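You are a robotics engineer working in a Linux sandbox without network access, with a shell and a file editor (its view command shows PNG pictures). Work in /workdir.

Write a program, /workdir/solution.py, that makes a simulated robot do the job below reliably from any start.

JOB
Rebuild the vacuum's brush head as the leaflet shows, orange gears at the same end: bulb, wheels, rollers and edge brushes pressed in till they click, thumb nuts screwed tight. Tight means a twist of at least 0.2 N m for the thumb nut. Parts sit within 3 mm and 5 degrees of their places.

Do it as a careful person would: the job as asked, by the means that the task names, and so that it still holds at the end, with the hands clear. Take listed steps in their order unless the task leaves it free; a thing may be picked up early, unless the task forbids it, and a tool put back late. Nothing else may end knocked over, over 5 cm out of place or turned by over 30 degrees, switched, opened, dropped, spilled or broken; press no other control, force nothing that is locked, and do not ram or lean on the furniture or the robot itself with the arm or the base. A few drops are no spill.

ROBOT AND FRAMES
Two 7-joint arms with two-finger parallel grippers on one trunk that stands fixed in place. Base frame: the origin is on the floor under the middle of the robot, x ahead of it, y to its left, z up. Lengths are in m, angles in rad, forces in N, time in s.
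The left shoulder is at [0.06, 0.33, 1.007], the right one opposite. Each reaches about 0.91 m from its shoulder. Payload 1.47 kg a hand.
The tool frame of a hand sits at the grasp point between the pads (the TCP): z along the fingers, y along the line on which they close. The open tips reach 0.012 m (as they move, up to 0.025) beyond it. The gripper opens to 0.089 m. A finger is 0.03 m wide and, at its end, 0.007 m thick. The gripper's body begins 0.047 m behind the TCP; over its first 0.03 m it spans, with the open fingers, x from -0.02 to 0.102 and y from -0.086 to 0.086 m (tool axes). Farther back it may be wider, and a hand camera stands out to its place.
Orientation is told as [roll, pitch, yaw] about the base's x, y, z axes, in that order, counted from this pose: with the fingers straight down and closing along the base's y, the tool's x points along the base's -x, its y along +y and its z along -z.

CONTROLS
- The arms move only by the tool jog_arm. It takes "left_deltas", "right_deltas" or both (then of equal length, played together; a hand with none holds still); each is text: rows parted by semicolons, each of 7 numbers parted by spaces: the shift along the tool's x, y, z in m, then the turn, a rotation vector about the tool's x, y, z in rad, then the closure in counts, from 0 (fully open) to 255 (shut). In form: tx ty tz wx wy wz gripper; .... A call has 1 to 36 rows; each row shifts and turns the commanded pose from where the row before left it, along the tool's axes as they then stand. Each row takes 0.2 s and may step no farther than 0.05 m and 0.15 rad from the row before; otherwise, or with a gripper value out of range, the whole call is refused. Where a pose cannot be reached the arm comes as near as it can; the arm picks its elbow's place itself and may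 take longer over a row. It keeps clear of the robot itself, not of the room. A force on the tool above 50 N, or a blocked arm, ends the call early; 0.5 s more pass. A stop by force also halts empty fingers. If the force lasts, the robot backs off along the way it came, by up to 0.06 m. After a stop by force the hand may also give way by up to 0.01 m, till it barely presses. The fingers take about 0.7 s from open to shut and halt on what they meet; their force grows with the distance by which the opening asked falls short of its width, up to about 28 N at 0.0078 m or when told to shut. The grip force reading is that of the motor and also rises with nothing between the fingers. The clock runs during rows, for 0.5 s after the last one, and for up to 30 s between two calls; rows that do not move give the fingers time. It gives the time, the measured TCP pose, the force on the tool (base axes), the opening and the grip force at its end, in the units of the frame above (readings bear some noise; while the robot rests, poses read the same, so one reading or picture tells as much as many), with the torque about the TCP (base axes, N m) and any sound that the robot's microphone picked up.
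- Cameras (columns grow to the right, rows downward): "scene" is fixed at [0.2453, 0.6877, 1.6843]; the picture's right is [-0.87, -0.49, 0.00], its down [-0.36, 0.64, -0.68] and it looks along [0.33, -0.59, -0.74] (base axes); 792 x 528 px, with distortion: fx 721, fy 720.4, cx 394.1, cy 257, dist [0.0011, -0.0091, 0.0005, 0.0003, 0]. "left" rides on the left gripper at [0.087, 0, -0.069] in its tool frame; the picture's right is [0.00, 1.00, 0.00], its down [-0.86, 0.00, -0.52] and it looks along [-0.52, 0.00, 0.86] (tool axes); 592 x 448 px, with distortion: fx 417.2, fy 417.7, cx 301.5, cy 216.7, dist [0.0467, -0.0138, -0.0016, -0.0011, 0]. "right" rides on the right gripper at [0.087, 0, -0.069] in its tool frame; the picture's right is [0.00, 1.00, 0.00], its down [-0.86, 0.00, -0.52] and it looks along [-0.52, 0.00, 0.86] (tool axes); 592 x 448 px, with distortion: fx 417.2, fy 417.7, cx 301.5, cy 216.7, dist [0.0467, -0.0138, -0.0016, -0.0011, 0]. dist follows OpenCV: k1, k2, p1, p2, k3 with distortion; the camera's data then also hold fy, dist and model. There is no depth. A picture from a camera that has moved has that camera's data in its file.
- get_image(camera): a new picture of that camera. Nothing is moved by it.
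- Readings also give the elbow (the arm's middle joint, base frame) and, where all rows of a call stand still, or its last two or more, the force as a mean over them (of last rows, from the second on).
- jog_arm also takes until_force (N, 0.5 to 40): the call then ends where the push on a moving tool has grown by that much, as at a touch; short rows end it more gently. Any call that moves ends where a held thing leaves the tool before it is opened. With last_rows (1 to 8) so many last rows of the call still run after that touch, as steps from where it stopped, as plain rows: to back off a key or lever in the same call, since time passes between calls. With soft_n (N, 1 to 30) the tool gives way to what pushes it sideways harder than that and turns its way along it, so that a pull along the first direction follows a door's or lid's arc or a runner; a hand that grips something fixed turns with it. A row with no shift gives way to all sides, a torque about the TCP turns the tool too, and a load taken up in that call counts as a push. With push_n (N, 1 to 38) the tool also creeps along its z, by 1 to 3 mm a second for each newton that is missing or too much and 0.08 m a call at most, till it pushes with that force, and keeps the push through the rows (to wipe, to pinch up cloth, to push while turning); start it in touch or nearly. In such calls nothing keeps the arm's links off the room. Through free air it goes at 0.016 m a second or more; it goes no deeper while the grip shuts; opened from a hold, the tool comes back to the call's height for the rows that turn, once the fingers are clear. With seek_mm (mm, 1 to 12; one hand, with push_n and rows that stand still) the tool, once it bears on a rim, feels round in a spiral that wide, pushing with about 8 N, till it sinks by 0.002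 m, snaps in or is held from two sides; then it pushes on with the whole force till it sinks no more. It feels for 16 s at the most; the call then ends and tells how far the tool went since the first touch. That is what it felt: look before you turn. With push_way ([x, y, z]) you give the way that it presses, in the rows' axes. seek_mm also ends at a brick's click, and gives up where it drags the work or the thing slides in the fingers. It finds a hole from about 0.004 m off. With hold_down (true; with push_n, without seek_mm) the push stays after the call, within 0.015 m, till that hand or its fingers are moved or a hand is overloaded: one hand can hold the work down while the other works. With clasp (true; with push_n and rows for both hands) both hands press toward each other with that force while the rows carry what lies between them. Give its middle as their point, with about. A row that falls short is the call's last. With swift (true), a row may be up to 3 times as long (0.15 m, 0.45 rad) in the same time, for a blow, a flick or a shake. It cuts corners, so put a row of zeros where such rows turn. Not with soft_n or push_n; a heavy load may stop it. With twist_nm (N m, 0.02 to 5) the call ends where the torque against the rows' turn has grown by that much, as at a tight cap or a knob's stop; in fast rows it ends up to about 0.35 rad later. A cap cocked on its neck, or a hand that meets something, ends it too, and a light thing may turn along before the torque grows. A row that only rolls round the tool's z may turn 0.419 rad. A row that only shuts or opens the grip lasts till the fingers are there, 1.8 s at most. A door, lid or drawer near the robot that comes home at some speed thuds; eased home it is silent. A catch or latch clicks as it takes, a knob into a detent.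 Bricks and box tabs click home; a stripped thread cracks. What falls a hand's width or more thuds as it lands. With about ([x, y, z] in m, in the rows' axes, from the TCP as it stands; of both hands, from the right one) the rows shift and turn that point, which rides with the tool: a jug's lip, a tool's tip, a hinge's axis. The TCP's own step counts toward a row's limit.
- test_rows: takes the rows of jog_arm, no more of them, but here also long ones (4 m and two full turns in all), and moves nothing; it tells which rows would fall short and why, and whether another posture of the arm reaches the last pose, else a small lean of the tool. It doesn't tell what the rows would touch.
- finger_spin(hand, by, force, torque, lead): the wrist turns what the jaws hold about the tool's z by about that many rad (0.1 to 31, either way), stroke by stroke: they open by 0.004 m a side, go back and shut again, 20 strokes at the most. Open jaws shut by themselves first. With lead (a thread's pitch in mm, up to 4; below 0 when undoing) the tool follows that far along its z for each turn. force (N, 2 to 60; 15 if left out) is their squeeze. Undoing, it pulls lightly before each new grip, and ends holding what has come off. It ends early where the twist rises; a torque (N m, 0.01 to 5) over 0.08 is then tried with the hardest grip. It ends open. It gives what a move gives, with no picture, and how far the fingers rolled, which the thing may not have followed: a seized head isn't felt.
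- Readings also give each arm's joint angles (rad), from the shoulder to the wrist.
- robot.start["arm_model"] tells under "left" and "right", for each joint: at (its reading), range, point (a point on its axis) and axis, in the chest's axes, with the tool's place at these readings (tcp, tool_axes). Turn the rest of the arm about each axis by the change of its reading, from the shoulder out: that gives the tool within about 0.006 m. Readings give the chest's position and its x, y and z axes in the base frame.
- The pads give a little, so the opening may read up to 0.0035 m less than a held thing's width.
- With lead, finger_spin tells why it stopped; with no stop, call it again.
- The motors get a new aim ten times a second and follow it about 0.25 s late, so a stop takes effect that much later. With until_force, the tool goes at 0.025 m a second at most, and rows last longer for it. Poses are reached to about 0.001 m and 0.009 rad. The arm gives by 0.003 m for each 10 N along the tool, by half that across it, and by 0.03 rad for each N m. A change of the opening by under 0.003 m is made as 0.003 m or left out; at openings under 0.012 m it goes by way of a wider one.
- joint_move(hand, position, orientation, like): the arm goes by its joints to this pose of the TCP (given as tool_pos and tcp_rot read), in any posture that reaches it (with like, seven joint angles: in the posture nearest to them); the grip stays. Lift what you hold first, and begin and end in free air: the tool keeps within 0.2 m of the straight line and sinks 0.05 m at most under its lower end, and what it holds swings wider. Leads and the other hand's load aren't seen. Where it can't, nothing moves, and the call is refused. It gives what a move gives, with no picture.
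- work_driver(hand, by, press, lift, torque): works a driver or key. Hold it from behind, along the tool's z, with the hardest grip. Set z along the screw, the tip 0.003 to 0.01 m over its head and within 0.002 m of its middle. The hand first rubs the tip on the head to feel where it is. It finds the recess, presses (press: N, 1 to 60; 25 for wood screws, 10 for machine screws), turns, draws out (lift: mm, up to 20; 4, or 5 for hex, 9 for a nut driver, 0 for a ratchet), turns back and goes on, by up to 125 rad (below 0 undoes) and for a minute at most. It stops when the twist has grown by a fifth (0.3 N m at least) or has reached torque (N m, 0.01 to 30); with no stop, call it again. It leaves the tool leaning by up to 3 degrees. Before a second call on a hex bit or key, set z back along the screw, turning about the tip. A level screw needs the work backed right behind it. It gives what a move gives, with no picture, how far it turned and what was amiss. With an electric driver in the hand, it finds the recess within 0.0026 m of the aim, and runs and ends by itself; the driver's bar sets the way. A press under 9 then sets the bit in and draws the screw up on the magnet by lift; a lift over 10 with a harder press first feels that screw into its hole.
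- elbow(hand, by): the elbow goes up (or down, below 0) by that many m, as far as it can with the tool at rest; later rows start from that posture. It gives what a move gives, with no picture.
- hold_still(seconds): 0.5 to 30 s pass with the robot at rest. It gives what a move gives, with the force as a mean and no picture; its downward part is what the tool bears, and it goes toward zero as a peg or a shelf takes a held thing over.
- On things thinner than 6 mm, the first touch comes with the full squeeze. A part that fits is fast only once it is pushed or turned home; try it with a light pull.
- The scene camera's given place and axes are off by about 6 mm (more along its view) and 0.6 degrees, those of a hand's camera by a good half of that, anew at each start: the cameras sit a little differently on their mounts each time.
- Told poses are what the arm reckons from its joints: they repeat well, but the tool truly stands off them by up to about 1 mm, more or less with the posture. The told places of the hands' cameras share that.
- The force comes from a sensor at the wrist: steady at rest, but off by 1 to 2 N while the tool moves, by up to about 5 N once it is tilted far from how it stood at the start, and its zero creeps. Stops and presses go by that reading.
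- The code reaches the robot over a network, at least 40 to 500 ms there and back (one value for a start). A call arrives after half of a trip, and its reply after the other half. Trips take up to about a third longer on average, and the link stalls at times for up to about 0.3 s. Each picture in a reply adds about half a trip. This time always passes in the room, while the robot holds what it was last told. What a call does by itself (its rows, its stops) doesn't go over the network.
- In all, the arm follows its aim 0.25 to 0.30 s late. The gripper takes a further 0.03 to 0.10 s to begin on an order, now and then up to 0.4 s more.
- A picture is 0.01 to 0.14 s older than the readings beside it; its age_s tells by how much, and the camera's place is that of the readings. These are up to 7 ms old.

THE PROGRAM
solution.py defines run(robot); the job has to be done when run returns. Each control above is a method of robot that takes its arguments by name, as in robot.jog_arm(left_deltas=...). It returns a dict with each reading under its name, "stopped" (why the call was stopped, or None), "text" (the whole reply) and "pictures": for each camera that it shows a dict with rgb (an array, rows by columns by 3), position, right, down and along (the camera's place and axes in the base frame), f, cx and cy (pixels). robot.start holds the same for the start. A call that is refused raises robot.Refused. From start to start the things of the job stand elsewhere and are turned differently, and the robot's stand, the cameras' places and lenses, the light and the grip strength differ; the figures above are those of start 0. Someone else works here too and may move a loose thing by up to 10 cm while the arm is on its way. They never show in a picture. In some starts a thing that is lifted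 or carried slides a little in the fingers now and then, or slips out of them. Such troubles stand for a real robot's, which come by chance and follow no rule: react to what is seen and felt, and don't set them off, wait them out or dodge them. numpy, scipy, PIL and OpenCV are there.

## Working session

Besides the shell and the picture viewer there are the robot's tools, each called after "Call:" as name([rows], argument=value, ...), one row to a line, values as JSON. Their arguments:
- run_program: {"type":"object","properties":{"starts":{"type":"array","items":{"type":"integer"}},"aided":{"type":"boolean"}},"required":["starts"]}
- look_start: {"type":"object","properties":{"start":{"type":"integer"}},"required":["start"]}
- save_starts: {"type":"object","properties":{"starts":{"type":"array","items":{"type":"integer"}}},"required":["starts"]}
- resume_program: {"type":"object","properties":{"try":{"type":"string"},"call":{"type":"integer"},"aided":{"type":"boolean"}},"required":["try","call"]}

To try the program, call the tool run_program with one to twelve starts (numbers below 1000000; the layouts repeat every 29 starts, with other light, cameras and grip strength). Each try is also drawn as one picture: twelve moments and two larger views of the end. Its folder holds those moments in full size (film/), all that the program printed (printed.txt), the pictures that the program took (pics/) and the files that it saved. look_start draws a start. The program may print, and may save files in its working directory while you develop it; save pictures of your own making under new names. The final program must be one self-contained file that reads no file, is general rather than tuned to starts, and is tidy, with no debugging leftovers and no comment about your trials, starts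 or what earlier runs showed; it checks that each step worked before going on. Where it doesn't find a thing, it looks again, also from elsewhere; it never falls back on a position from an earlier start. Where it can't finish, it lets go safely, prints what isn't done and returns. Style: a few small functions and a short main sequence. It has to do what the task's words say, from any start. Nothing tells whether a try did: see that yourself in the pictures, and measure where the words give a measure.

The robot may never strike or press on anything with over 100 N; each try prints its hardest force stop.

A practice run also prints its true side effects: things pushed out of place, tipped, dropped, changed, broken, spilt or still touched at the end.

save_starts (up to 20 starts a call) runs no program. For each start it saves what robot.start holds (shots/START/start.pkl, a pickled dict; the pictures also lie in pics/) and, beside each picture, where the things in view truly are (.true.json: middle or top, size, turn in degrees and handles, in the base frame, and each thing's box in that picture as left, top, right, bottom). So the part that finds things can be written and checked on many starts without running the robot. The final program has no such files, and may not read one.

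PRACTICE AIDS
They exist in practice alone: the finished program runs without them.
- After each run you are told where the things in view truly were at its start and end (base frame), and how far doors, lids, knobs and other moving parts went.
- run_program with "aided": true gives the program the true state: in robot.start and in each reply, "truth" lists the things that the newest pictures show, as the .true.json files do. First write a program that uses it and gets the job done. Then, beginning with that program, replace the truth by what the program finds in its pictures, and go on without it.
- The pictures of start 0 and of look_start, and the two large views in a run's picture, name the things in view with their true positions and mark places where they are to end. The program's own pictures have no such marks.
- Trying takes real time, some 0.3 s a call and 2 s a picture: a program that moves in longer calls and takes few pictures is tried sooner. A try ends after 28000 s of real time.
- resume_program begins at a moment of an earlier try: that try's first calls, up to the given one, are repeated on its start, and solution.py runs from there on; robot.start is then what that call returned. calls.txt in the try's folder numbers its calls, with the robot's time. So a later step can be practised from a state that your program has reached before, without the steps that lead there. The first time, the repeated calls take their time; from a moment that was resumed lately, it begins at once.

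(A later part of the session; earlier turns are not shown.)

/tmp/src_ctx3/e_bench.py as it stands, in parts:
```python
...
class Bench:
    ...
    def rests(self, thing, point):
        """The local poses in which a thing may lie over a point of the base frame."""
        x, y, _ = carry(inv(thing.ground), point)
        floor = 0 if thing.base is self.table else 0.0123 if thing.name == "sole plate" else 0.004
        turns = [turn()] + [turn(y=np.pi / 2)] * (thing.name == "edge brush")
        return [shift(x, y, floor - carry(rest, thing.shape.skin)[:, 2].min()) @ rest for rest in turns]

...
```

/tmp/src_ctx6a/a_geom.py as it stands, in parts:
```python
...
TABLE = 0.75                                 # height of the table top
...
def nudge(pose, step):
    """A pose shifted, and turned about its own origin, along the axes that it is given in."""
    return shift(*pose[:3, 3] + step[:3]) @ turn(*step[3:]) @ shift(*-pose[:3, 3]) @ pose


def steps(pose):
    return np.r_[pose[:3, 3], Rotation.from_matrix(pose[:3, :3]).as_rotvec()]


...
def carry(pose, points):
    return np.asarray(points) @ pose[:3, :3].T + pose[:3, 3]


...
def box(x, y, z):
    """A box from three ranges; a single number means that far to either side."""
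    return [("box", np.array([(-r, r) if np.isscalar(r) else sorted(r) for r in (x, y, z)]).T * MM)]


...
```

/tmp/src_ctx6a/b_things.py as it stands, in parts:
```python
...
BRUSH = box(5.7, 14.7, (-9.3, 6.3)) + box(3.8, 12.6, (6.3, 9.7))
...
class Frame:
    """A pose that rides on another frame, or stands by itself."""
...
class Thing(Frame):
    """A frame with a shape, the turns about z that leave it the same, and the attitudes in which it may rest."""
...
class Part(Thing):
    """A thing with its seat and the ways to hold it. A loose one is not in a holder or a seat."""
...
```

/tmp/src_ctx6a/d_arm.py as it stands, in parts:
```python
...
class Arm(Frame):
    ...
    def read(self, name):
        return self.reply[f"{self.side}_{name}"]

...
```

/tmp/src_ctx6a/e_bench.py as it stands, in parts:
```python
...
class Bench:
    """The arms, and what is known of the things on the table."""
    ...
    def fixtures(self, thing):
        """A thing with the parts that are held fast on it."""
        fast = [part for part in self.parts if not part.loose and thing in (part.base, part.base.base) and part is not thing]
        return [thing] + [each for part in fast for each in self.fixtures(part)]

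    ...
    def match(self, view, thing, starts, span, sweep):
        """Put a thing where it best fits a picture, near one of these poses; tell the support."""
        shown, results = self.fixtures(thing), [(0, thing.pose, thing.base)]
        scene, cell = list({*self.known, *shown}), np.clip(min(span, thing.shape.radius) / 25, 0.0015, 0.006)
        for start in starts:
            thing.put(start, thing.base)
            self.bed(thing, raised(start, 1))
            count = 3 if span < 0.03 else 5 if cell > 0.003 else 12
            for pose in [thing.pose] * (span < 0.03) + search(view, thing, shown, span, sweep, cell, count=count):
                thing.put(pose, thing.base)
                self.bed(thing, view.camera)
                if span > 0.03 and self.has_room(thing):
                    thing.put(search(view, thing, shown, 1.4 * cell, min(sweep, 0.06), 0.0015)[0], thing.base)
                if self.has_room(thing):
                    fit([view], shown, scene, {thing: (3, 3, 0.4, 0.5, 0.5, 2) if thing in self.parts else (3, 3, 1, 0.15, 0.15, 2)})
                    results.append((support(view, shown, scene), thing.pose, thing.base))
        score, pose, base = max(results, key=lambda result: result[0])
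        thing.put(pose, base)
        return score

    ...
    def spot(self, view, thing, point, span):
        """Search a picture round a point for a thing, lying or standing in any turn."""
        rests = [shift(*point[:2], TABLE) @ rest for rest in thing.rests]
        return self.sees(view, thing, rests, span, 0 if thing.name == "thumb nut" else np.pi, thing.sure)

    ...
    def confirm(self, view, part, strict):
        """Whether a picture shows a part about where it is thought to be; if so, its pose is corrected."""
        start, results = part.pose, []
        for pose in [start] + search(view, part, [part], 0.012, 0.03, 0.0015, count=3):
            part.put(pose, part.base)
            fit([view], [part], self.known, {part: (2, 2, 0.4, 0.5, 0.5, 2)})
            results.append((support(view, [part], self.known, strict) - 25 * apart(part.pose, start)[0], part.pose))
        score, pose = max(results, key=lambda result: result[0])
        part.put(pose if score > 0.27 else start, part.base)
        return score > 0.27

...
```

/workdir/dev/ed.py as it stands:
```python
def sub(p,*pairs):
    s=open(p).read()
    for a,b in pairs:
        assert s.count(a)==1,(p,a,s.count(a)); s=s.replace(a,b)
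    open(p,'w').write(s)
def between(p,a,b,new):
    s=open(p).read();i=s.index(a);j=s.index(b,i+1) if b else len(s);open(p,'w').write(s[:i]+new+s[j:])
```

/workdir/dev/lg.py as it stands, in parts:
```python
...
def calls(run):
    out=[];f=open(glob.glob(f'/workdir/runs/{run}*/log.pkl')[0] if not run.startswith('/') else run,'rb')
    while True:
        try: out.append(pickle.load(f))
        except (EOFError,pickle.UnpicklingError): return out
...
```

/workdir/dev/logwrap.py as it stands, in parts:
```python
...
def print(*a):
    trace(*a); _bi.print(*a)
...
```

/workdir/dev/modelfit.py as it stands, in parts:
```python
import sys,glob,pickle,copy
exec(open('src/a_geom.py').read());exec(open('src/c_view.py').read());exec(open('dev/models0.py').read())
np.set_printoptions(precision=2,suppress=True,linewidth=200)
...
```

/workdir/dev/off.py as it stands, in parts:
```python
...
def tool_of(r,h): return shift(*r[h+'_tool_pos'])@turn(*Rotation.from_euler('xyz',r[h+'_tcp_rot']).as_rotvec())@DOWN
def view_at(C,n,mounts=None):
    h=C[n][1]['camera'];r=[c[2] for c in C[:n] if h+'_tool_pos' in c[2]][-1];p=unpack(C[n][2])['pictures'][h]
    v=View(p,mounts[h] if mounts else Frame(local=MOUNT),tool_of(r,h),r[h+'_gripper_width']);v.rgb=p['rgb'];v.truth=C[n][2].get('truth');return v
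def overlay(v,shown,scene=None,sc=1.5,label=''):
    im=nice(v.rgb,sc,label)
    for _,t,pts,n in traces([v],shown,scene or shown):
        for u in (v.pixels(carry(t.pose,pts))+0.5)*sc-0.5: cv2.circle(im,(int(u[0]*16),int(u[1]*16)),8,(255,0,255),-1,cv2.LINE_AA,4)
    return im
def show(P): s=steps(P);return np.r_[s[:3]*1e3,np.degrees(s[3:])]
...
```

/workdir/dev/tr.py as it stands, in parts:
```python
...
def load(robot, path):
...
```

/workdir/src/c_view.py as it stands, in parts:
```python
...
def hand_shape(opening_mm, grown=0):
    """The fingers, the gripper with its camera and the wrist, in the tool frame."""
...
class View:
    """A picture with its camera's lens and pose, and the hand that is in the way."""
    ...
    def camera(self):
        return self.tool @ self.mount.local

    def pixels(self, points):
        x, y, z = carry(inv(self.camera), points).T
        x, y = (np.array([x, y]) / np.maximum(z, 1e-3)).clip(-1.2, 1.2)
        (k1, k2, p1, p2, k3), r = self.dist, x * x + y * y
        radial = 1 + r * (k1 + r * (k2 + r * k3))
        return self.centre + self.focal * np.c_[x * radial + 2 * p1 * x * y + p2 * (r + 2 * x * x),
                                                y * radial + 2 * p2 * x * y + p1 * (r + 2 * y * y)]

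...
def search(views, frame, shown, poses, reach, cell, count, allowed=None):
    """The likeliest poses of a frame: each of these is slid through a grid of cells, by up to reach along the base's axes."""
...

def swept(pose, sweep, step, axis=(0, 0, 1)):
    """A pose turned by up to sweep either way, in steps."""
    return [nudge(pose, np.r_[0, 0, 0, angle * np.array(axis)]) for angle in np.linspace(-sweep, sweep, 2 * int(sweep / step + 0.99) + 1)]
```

```bash
cd /workdir; cat /tmp/t8.py /tmp/t9.py /tmp/t13.py; cat dev/s.sh dev/brief.py
```

```text
exec(open('/workdir/dev/off.py').read())
_m=Bench.match;last=[0]
def mm(s,*a): last[0]=_m(s,*a);return last[0]
Bench.match=mm
for run in sorted(glob.glob('/workdir/runs/007*')+glob.glob('/workdir/runs/017*'))[int(sys.argv[1])::2]:
    C=calls(run+'/log.pkl')
    class R: start=C[0][2]
    b=Bench(R());P=[n for n in range(1,len(C)) if C[n][0]=='get_image'][:4]
    V=[view_at(C,n) for n in P];out=[];t0=time.time()
    T=[t for v in V for t in v.truth]
    ex=[Part(p.name,BRUSH if 'brush' in p.name else NUT,b.table,np.eye(4),None,None,p.turns,p.rests[1:],True) for p in (b.parts[12],b.parts[-1])];b.parts+=ex
    for th,vs in [(b.shell,V[1::2]),(b.trays[0],V[:1]),(b.trays[1],V[2:3])]+[(p,V[2:] if p in ex else V[2:3]) for p in b.parts if p.loose]:
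        for v in vs:
            ok=b.spot(v,th,[.68,v.camera[1,3],TABLE],.25)
            t=min([t for t in T if th.name in t['name']],key=lambda t:np.linalg.norm(t['centre'][:2]-th.pose[:2,3]),default=None)
            d=0 if th in ex or not t else 1e3*np.linalg.norm(t['centre'][:2]-th.pose[:2,3])
            out.append('%s%s %.2f%s'%('x' if th in ex else '',th.name.split()[-1],last[0],'(%.0f)'%d if d>12 else ''))
        if th not in ex: b.known+=b.fixtures(th)
    print(run[-11:],' '.join(out),round(time.time()-t0),flush=True)
# supports with gating on the pictures of earlier runs
exec(open('/workdir/dev/off.py').read())
_m=Bench.match;last=[0]
def mm(s,*a): last[0]=_m(s,*a);return last[0]
Bench.match=mm
import re
for run in sys.argv[1:]:
    tr=open(f'/workdir/runs/{run}/trace.txt').read().split('\n');n=0;out=[];b=None;t0=time.time();jobs=[]
    for l in tr:
        m=re.match(r'  #(\d+) pic',l)
        if m: n=int(m[1])
        m=re.match(r'    match (.*) span (\S+) -> (\S+)',l)
        if m and m[2]=='0.012' and n>30: jobs.append((n,m[1],float(m[3])))
        m=re.match(r'    sees (.*) (True|False) (\S+)',l)
        if m: jobs.append((n,m[1],float(m[3])))
    for n,name,old in jobs:
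        try: b,v=snap_at(run,n,b)
        except KeyError: continue
        c=[t for t in [b.shell,*b.trays,*b.parts] if t.name==name];th=min(c,key=lambda t:np.linalg.norm((t.pose-v.tool)[:3,3]))
        p0=th.pose
        if th in b.parts: b.follow(v,ground_of(th));p0=th.pose;ok=b.sees(v,th,[th.pose],0.012,0.03,0.3)
        else: ok=b.sees(v,th,[levelled(th.pose)],0.012,0.06,0.8*th.sure)
        out.append('%d %s %.2f>%.2f(%.1f)%s'%(n,name.split()[-1] if 'tray' not in name else 'T',old,last[0],1e3*apart(p0,th.pose)[0],'' if ok else '!!'))
    print(run,'; '.join(out),round(time.time()-t0),flush=True)
# confirm() on the pictures of run 018
exec(open('/workdir/dev/off.py').read())
import re
for run in sys.argv[1:]:
    n=0;out=[];b=None;jobs=[];seen=set()
    for l in open(f'/workdir/runs/{run}/trace.txt'):
        m=re.match(r'  #(\d+) pic',l)
        if m: n=int(m[1])
        if l.startswith('--- state'): seen=set()
        m=re.match(r'    match (.*) span 0.012 -> (\S+)',l)
        if m and 'tray' not in m[1] and m[1]!='shell' and ('SEAT' in l or not seen): jobs.append((n,m[1],float(m[2]),'SEAT' in l));seen.add(1)
    for n,name,old,seat in jobs:
        b,v=snap_at(run,n,b);k=min([i for i,t in enumerate(b.parts) if t.name==name],key=lambda i:np.linalg.norm((b.parts[i].pose-v.tool)[:3,3]));th=b.parts[k]
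        if seat: th.put(min([th.seat.pose@at(yaw=y) for y in th.turns],key=lambda p:apart(p,th.pose)[1]),th.seat.base)
        else: th.loose=False;th.base=b.trays[k>=10];th.local=parts_in_order(b.shell,*b.trays)[k].local
        p0=th.pose;ok=b.confirm(v,th,seat)
        out.append('%d%s %s %.2f(%.1f)%s'%(n,'S'*seat,name.split()[-1],support(v,[th],b.known,seat),1e3*apart(p0,th.pose)[0],'' if ok else '!!'))
    print(run,'; '.join(out),flush=True)
s () 
{ 
    awk -v a=$2 -v b=$3 '/^  #/{n=substr($1,2)+0} n>=a&&n<=b' runs/$1/trace.txt | sed 's/; the commanded pose is now the measured one//; s/ real [0-9]*//' | cut -c1-${4:-190}
}
import sys,re,glob
for run in sys.argv[1:]:
  for d in sorted(glob.glob('/workdir/runs/%s*'%run)):
    print('=====',d.split('/')[-1]);line='';n=0;t=0
    for l in open(d+'/trace.txt'):
        m=re.match(r'  #(\d+)( t(\d+))?',l)
        if m: n=m[1];t=m[3] or t
        tr=re.search(r'true (\[.*?\]) yaw (\S+) tilt (\S+)',l)
        if tr:
            e=eval(tr[1]);e[2]-=8.5*('plate' in l)
            if 'motor' in l: e=[0,(e[0]**2+e[1]**2)**.5-10.3,e[2]]
            big=max(map(abs,e));tr=('?' if big>45 else '[%.1f,%.1f,%.1f]'%tuple(e) if big>2 else '')+('t'+tr[3] if int(tr[3])>2 and big<45 else '')
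        tr=tr or ''
        if l.startswith('--- state'): print(line);line=l.split('state')[1].strip()+' t%s:'%t
        elif l.startswith('    inspect'): line+=' I'+tr
        elif l.startswith('    confirm'): m=re.search(r'(True|False) (\S+) seat (\S+)',l);line+=' c'+m[2].lstrip('0')+('!' if m[1]=='False' else '')+('(%s)'%m[3] if float(m[3])<30 else '')
        elif l.startswith('    locate'): line+=' L'+tr
        elif l.startswith('    held'): line+=' h#%s'%n+tr if tr not in ('','?') else ''
        elif 'HIGH' in l: line+=' H'+l.split()[-1]
        elif 'RUBBED' in l: line+=' r'+l.split()[-1]
        elif 'SPARE' in l: line+=' SPARE'
        elif l.startswith('    match'):
            m=re.search(r'match (.*) span (\S+) -> (\S+) (\[.*\])',l)
            if not m: continue
            big=m[1] in('shell','sole tray','drive tray');v=eval(m[4])
            if float(m[2])>0.1 and int(n)>45: line+=' WIDE#%s(%s %s)'%(n,m[1].split()[-1],m[3])
            elif big and float(m[3])<0.4: line+=' low#%s(%s %s)'%(n,m[1].split()[-1],m[3])
            elif not big and float(m[2])<0.1: line+=' s'+m[3][1:]+('(%.1f)'%(v[0]**2+v[1]**2+v[2]**2)**.5 if 'SEAT' in l else '')
        elif 'fingers rolled' in l and l.startswith('  #'): line+=' spin'+re.search(r"rolled', (\S+?)\)",l)[1][:4]+('T' if 'torque asked' in l else '')
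        elif not l.startswith(' ') and l.strip(): line+=' >#%s '%n+l.strip().replace('Mishap: the ','')[:60]
        if l.startswith('  #'):
            if 'snap' in l: line+=' SNAP'+re.search(r'F \[.*?, .*?, (.*?)\]',l)[1]
            elif 'heard' in l: line+=' #%s'%n+re.search(r"'heard', '(.*?)'",l)[1].upper()
            if 'passed its limit' in l: line+=' LIMIT#'+n
            if 'left the' in l or 'leaves' in l: line+=' LEFT#'+n
            if 'out of reach' in l: line+=' REACH#'+n
    print(line,'end t%s #%s'%(t,n))
```

```bash
cd /workdir; cat > /tmp/v1.py <<'E'
import pickle,numpy as np,cv2
o={}
for r in '121','137': o.update(pickle.load(open(f'/tmp/h1_{r}.pkl','rb')))
ims=[o[k][2] for k in sorted(o)]
while len(ims)%8: ims.append(ims[0]*0)
cv2.imwrite('/workdir/view/a.png',np.vstack([np.hstack(ims[i:i+8]) for i in range(0,len(ims),8)]))
print(len(o))
E
python3 /tmp/v1.py
```

```text
38
```

View /workdir/view/a.png

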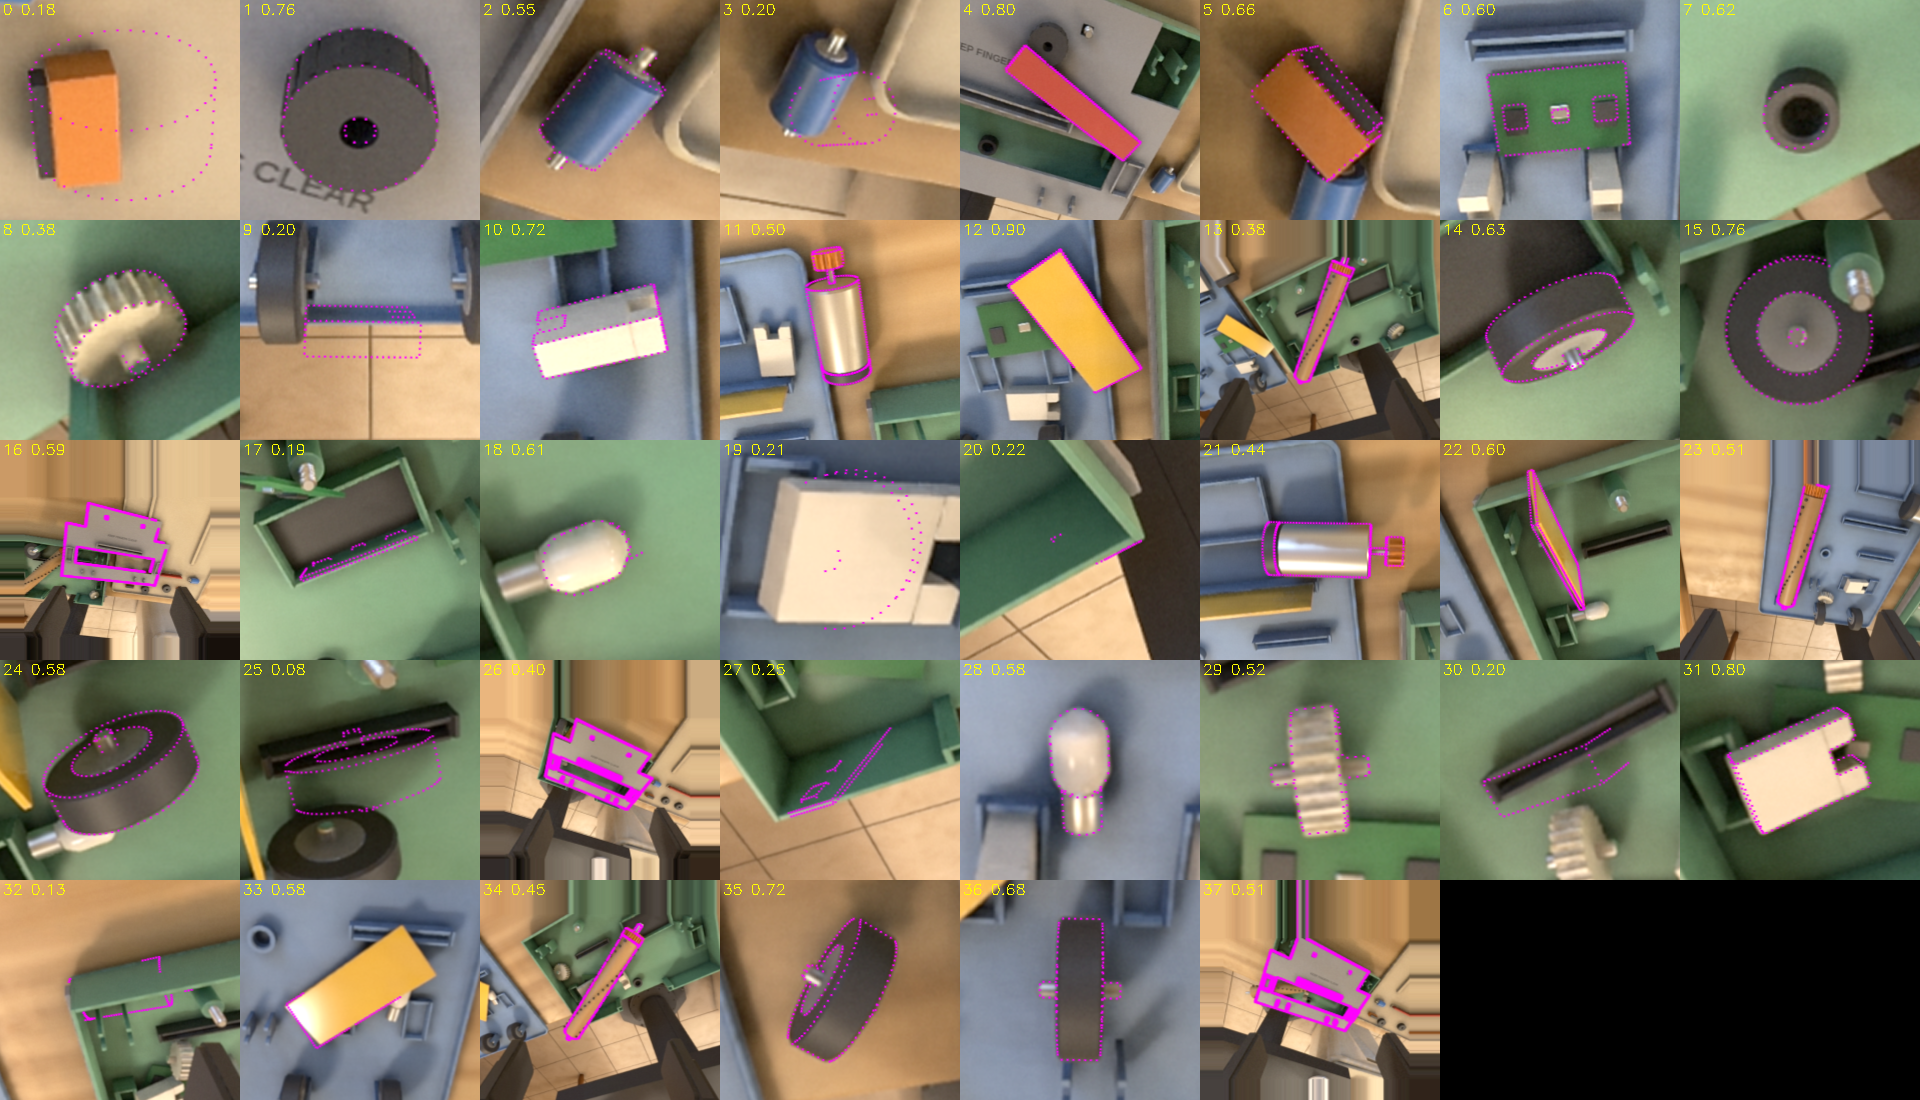

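```bash
cd /workdir; export OMP_NUM_THREADS=1; python3 - <<'E'
exec(open('dev/ed.py').read())
sub('src/e_bench.py',
("""search(view, thing, shown, span, sweep, cell, count=count):""","""glide(view, thing, shown, span, sweep, cell, count):"""),
("""search(view, thing, shown, 1.4 * cell, min(sweep, 0.06), 0.0015)[0]""","""glide(view, thing, shown, 1.4 * cell, min(sweep, 0.06), 0.0015, 1)[0]"""),
("""search(view, part, [part], 0.012, 0.03, 0.0015, count=3)""","""glide(view, part, [part], 0.012, 0.03, 0.0015, 3)"""))
between('src/c_view.py','def swept(',None,'''def swept(pose, sweep, step):
    """A pose turned about the vertical by up to sweep either way, in steps."""
    return [nudge(pose, np.eye(6)[5] * angle) for angle in np.linspace(-sweep, sweep, 2 * int(sweep / step + 0.99) + 1)]


def glide(view, thing, shown, span, sweep, cell, count):
    """The likeliest poses of a thing that may have slid on the level by span, and turned by sweep."""
    return search([view], thing, shown, swept(thing.pose, sweep, 1.5 * cell / thing.shape.radius), (span, span, 0), cell, count)
''')
E
(python3 /tmp/t8.py 0 > /tmp/o0 2>&1 & python3 /tmp/t8.py 1 > /tmp/o1 2>&1; wait); cat /tmp/o0 /tmp/o1; ls shots | head -40; ls runs; ls runs/018_start102 runs/018_start102/film
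```

```text
/007_start1 shell 0.74 shell 0.74 tray 0.57 tray 0.59 plate 0.65 nut 0.81(70) nut 0.65 brush 0.60(163) brush 0.51 xnut 0.00 xnut 0.00 xbrush 0.09 xbrush 0.10 23
/007_start2 shell 0.57 shell 0.65 tray 0.56 tray 0.55 plate 0.63 nut 0.74 nut 0.72(52) brush 0.63 brush 0.59(214) xnut 0.00 xnut 0.00 xbrush 0.23 xbrush 0.10 29
/007_start4 shell 0.71 shell 0.69 tray 0.59 tray 0.60 plate 0.61 nut 0.83 nut 0.78(62) brush 0.61 brush 0.49(192) xnut 0.00 xnut 0.33 xbrush 0.09 xbrush 0.46 29
/007_start6 shell 0.59 shell 0.71 tray 0.60 tray 0.60 plate 0.58 nut 0.83(67) nut 0.73 brush 0.60 brush 0.47(191) xnut 0.00 xnut 0.28 xbrush 0.26 xbrush 0.21 26
/017_start0 shell 0.68 shell 0.70 tray 0.60 tray 0.53 plate 0.65 nut 0.80 nut 0.77(67) brush 0.63 brush 0.53(172) xnut 0.00 xnut 0.33 xbrush 0.24 xbrush 0.12 25
017_start10 shell 0.68 shell 0.73 tray 0.60 tray 0.54 plate 0.58 nut 0.79(43) nut 0.78 brush 0.61 brush 0.53(159) xnut 0.00 xnut 0.25 xbrush 0.11 xbrush 0.13 25
007_start10 shell 0.71 shell 0.71 tray 0.61 tray 0.58 plate 0.58 nut 0.81 nut 0.79(42) brush 0.65 brush 0.60(157) xnut 0.00 xnut 0.00 xbrush 0.03 xbrush 0.15 23
/007_start3 shell 0.70 shell 0.61 tray 0.60 tray 0.56 plate 0.54 nut 0.81(66) nut 0.79 brush 0.59(181) brush 0.49(13) xnut 0.00 xnut 0.00 xbrush 0.00 xbrush 0.13 19
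/007_start5 shell 0.67 shell 0.72 tray 0.59 tray 0.61 plate 0.66 nut 0.84 nut 0.81(60) brush 0.57 brush 0.51(162) xnut 0.00 xnut 0.25 xbrush 0.10 xbrush 0.30 25
/007_start7 shell 0.70 shell 0.58 tray 0.55 tray 0.50 plate 0.52 nut 0.80(54) nut 0.66 brush 0.58(175) brush 0.52 xnut 0.00 xnut 0.00 xbrush 0.00 xbrush 0.20 24
/017_start1 shell 0.73 shell 0.71 tray 0.56 tray 0.60 plate 0.67 nut 0.81(70) nut 0.71 brush 0.56(163) brush 0.56 xnut 0.00 xnut 0.00 xbrush 0.14 xbrush 0.11 26
/017_start3 shell 0.73 shell 0.62 tray 0.59 tray 0.55 plate 0.59 nut 0.81(66) nut 0.76 brush 0.57(180) brush 0.50(12) xnut 0.00 xnut 0.00 xbrush 0.00 xbrush 0.00 24
0
1
10
11
12
13
14
15
16
17
18
19
2
20
21
22
23
24
25
26
27
28
29
3
30
31
4
5
6
7
8
9
002_start1
004_start0
005_start0
006_start0
007_start1
007_start10
007_start2
007_start3
007_start4
007_start5
007_start6
007_start7
008_start0
008_start10
008_start3
008_start5
009_start0
010_start0
010_start3
011_start3
012_start3
013_start0
013_start1
013_start2
013_start4
014_start0
015_start0
016_start0
017_start0
017_start1
017_start10
017_start3
018_start101
018_start102
018_start103
018_start104
019_start121
019_start124
019_start127
019_start137
runs/018_start102:
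calls.txt
film
film.png
log.pkl
pics
printed.txt
snaps.pkl
solution.py
state102.pkl
state118.pkl
state134.pkl
state150.pkl
state166.pkl
state185.pkl
state205.pkl
state230.pkl
state253.pkl
state281.pkl
state306.pkl
state322.pkl
state33.pkl
state341.pkl
state365.pkl
state396.pkl
state74.pkl
trace.txt

runs/018_start102/film:
00_0s.png
01_29s.png
02_78s.png
03_136s.png
04_169s.png
05_233s.png
06_307s.png
07_381s.png
08_477s.png
09_591s.png
10_772s.png
11_956s.png
```

```bash
cd /workdir; export OMP_NUM_THREADS=1; cat > /tmp/t8b.py <<'E'
exec(open('/workdir/dev/off.py').read())
run='/workdir/runs/007_start4'
C=calls(run+'/log.pkl')
class R: start=C[0][2]
b=Bench(R());P=[n for n in range(1,len(C)) if C[n][0]=='get_image'][:4]
V=[view_at(C,n) for n in P]
ex=[Part(p.name,BRUSH,b.table,np.eye(4),None,None,p.turns,p.rests[1:],True) for p in (b.parts[-1],)];b.parts+=ex
for th,v in [(b.shell,V[1]),(b.trays[0],V[0]),(b.trays[1],V[2])]+[(p,V[3] if p in ex else V[2]) for p in b.parts if p.loose]:
    print(th.name,b.spot(v,th,[.68,v.camera[1,3],TABLE],.25),show(th.pose));b.known+=b.fixtures(th)
cv2.imwrite('/workdir/view/a.png',np.vstack([np.hstack([overlay(v,b.parts[-3:],b.known,1.5) for v in V[2:]]),cv2.resize(cv2.imread('/workdir/runs/018_start102/film/06_307s.png'),(1776,1000))[150:850]]))
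E
python3 /tmp/t8b.py
```

```text
shell True [677.86 -90.36 749.08   0.03   0.02 -75.48]
drive tray True [748.88 236.93 749.86   0.01   0.02 -88.25]
sole tray True [ 736.2  -431.43  752.21   -0.09   -0.05  -89.87]
sole plate True [ 794.88 -431.41  764.9    -0.42   -0.16  -89.91]
thumb nut True [ 611.55 -401.46  762.24   -0.02   -0.01  -80.  ]
thumb nut True [ 611.56 -461.92  762.33   -0.     -0.    -80.  ]
edge brush True [ 606.48 -335.3   765.45   -0.      0.01   -3.39]
edge brush True [ 606.33 -526.69  765.74   -0.     -0.01   -0.16]
edge brush True [819.59 160.81 759.51  -5.51  89.88   5.51]
```

View /workdir/view/a.png

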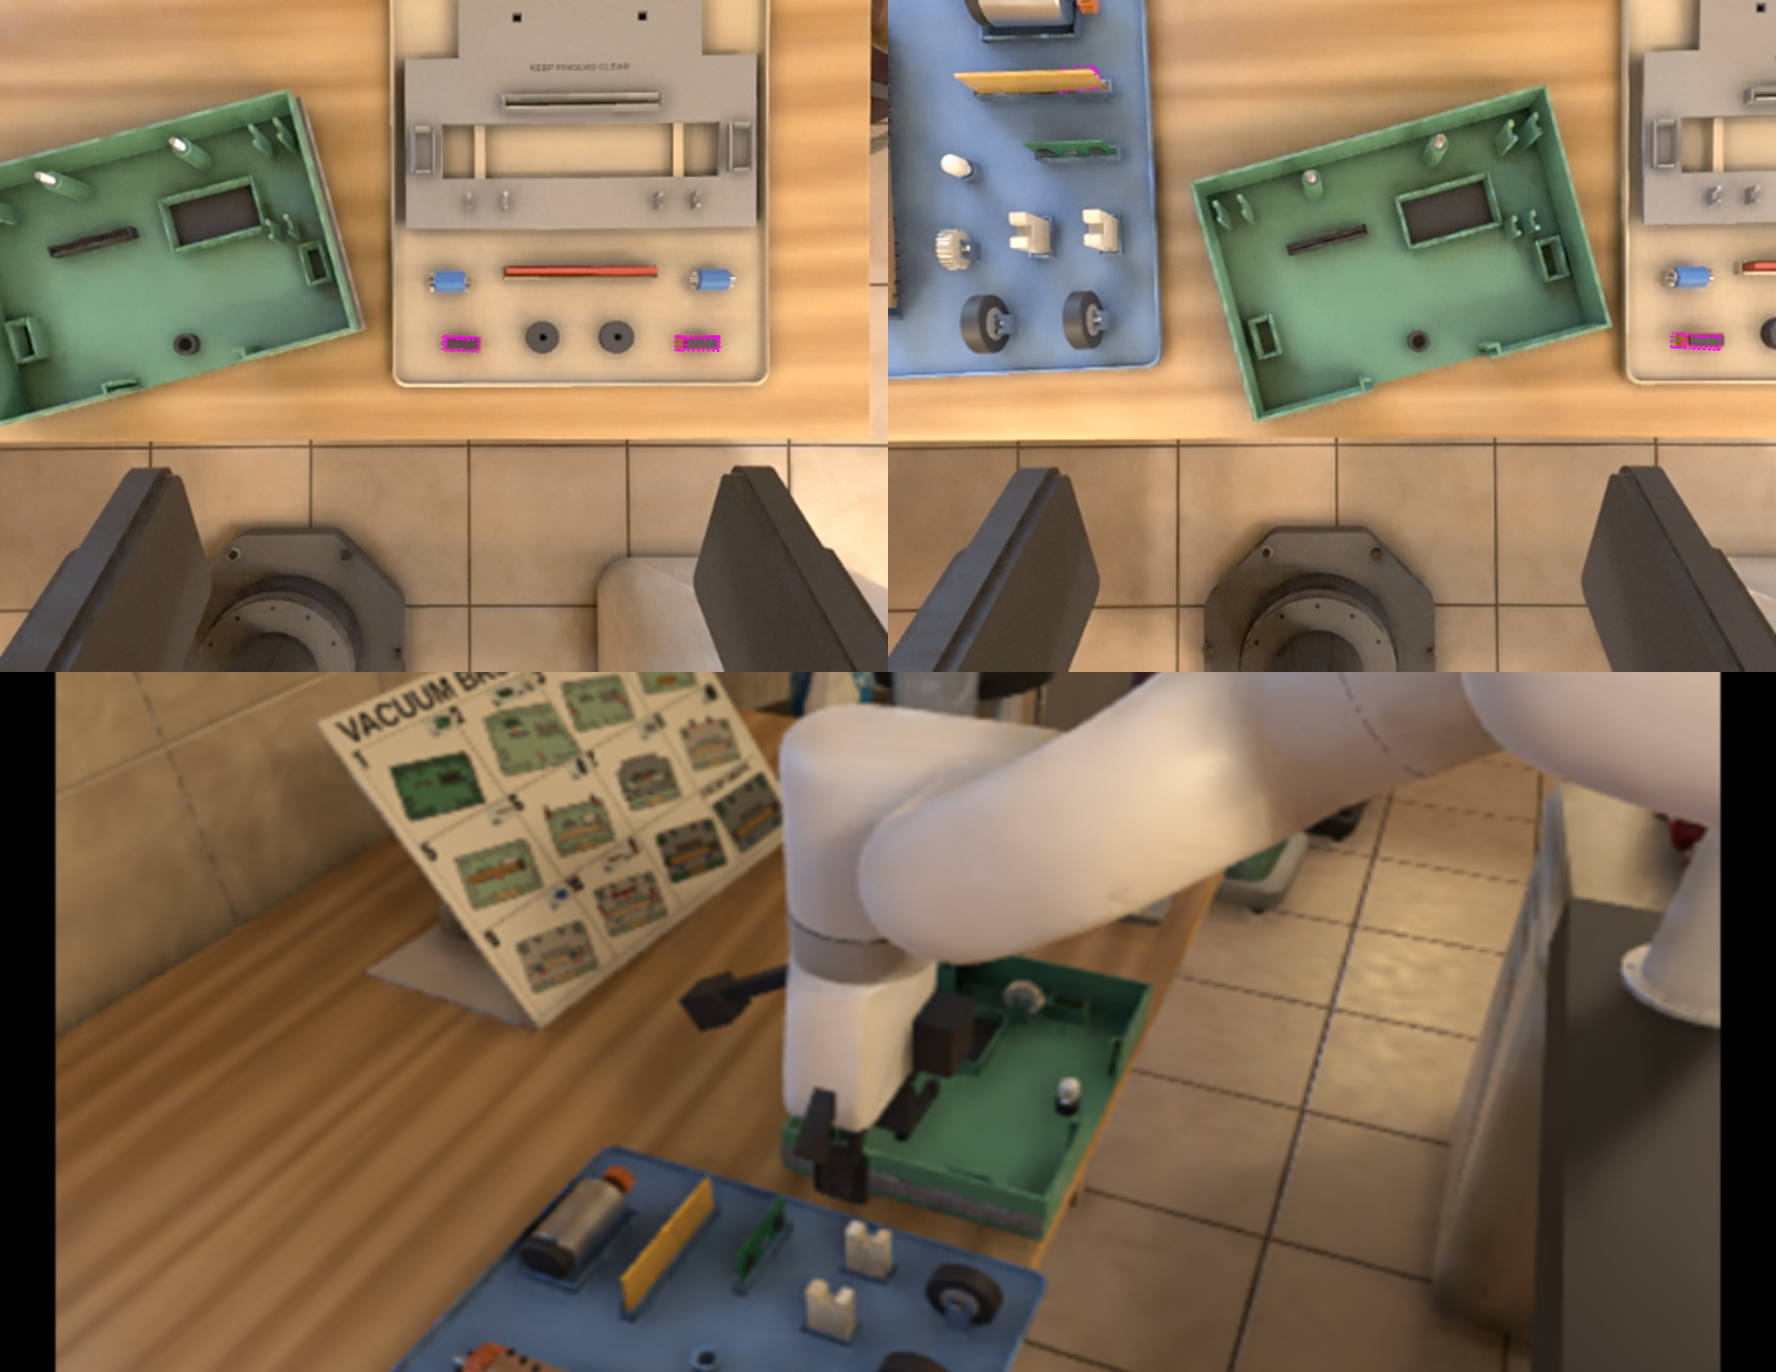

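```bash
cd /workdir; export OMP_NUM_THREADS=1; cat > /tmp/v2.py <<'E'
exec(open('/workdir/dev/off.py').read())
ims=[]
for s in (0,1,2,3,4,5,6,7):
    st=pickle.load(open(f'/workdir/shots/{s}/start.pkl','rb'));p=st['pictures']['scene']
    cam=np.eye(4);cam[:3,:3]=np.c_[p['right'],p['down'],p['along']];cam[:3,3]=p['position']
    v=View(p,Frame(local=cam),np.eye(4),0.089);v.rgb=p['rgb']
    for h in 'left','right':
        t=Thing('shell',box(1,1,1),None,tool_of(st,h));t.shape=hand_shape(89)
        u=v.pixels([carry(t.pose,[0,0,-.08])])[0]
        if 40<u[0]<750 and 40<u[1]<490:
            sc=3 if h=='right' else 1.8
            ims.append(cv2.getRectSubPix(overlay(v,[t],[t],sc),(480,520),tuple(map(float,u*sc))))
ims=ims[:8]
while len(ims)%4: ims.append(ims[0]*0)
cv2.imwrite('/workdir/view/a.png',np.vstack([np.hstack(ims[i:i+4]) for i in range(0,len(ims),4)]));print(len(ims))
E
python3 /tmp/v2.py
```

```text
8
```

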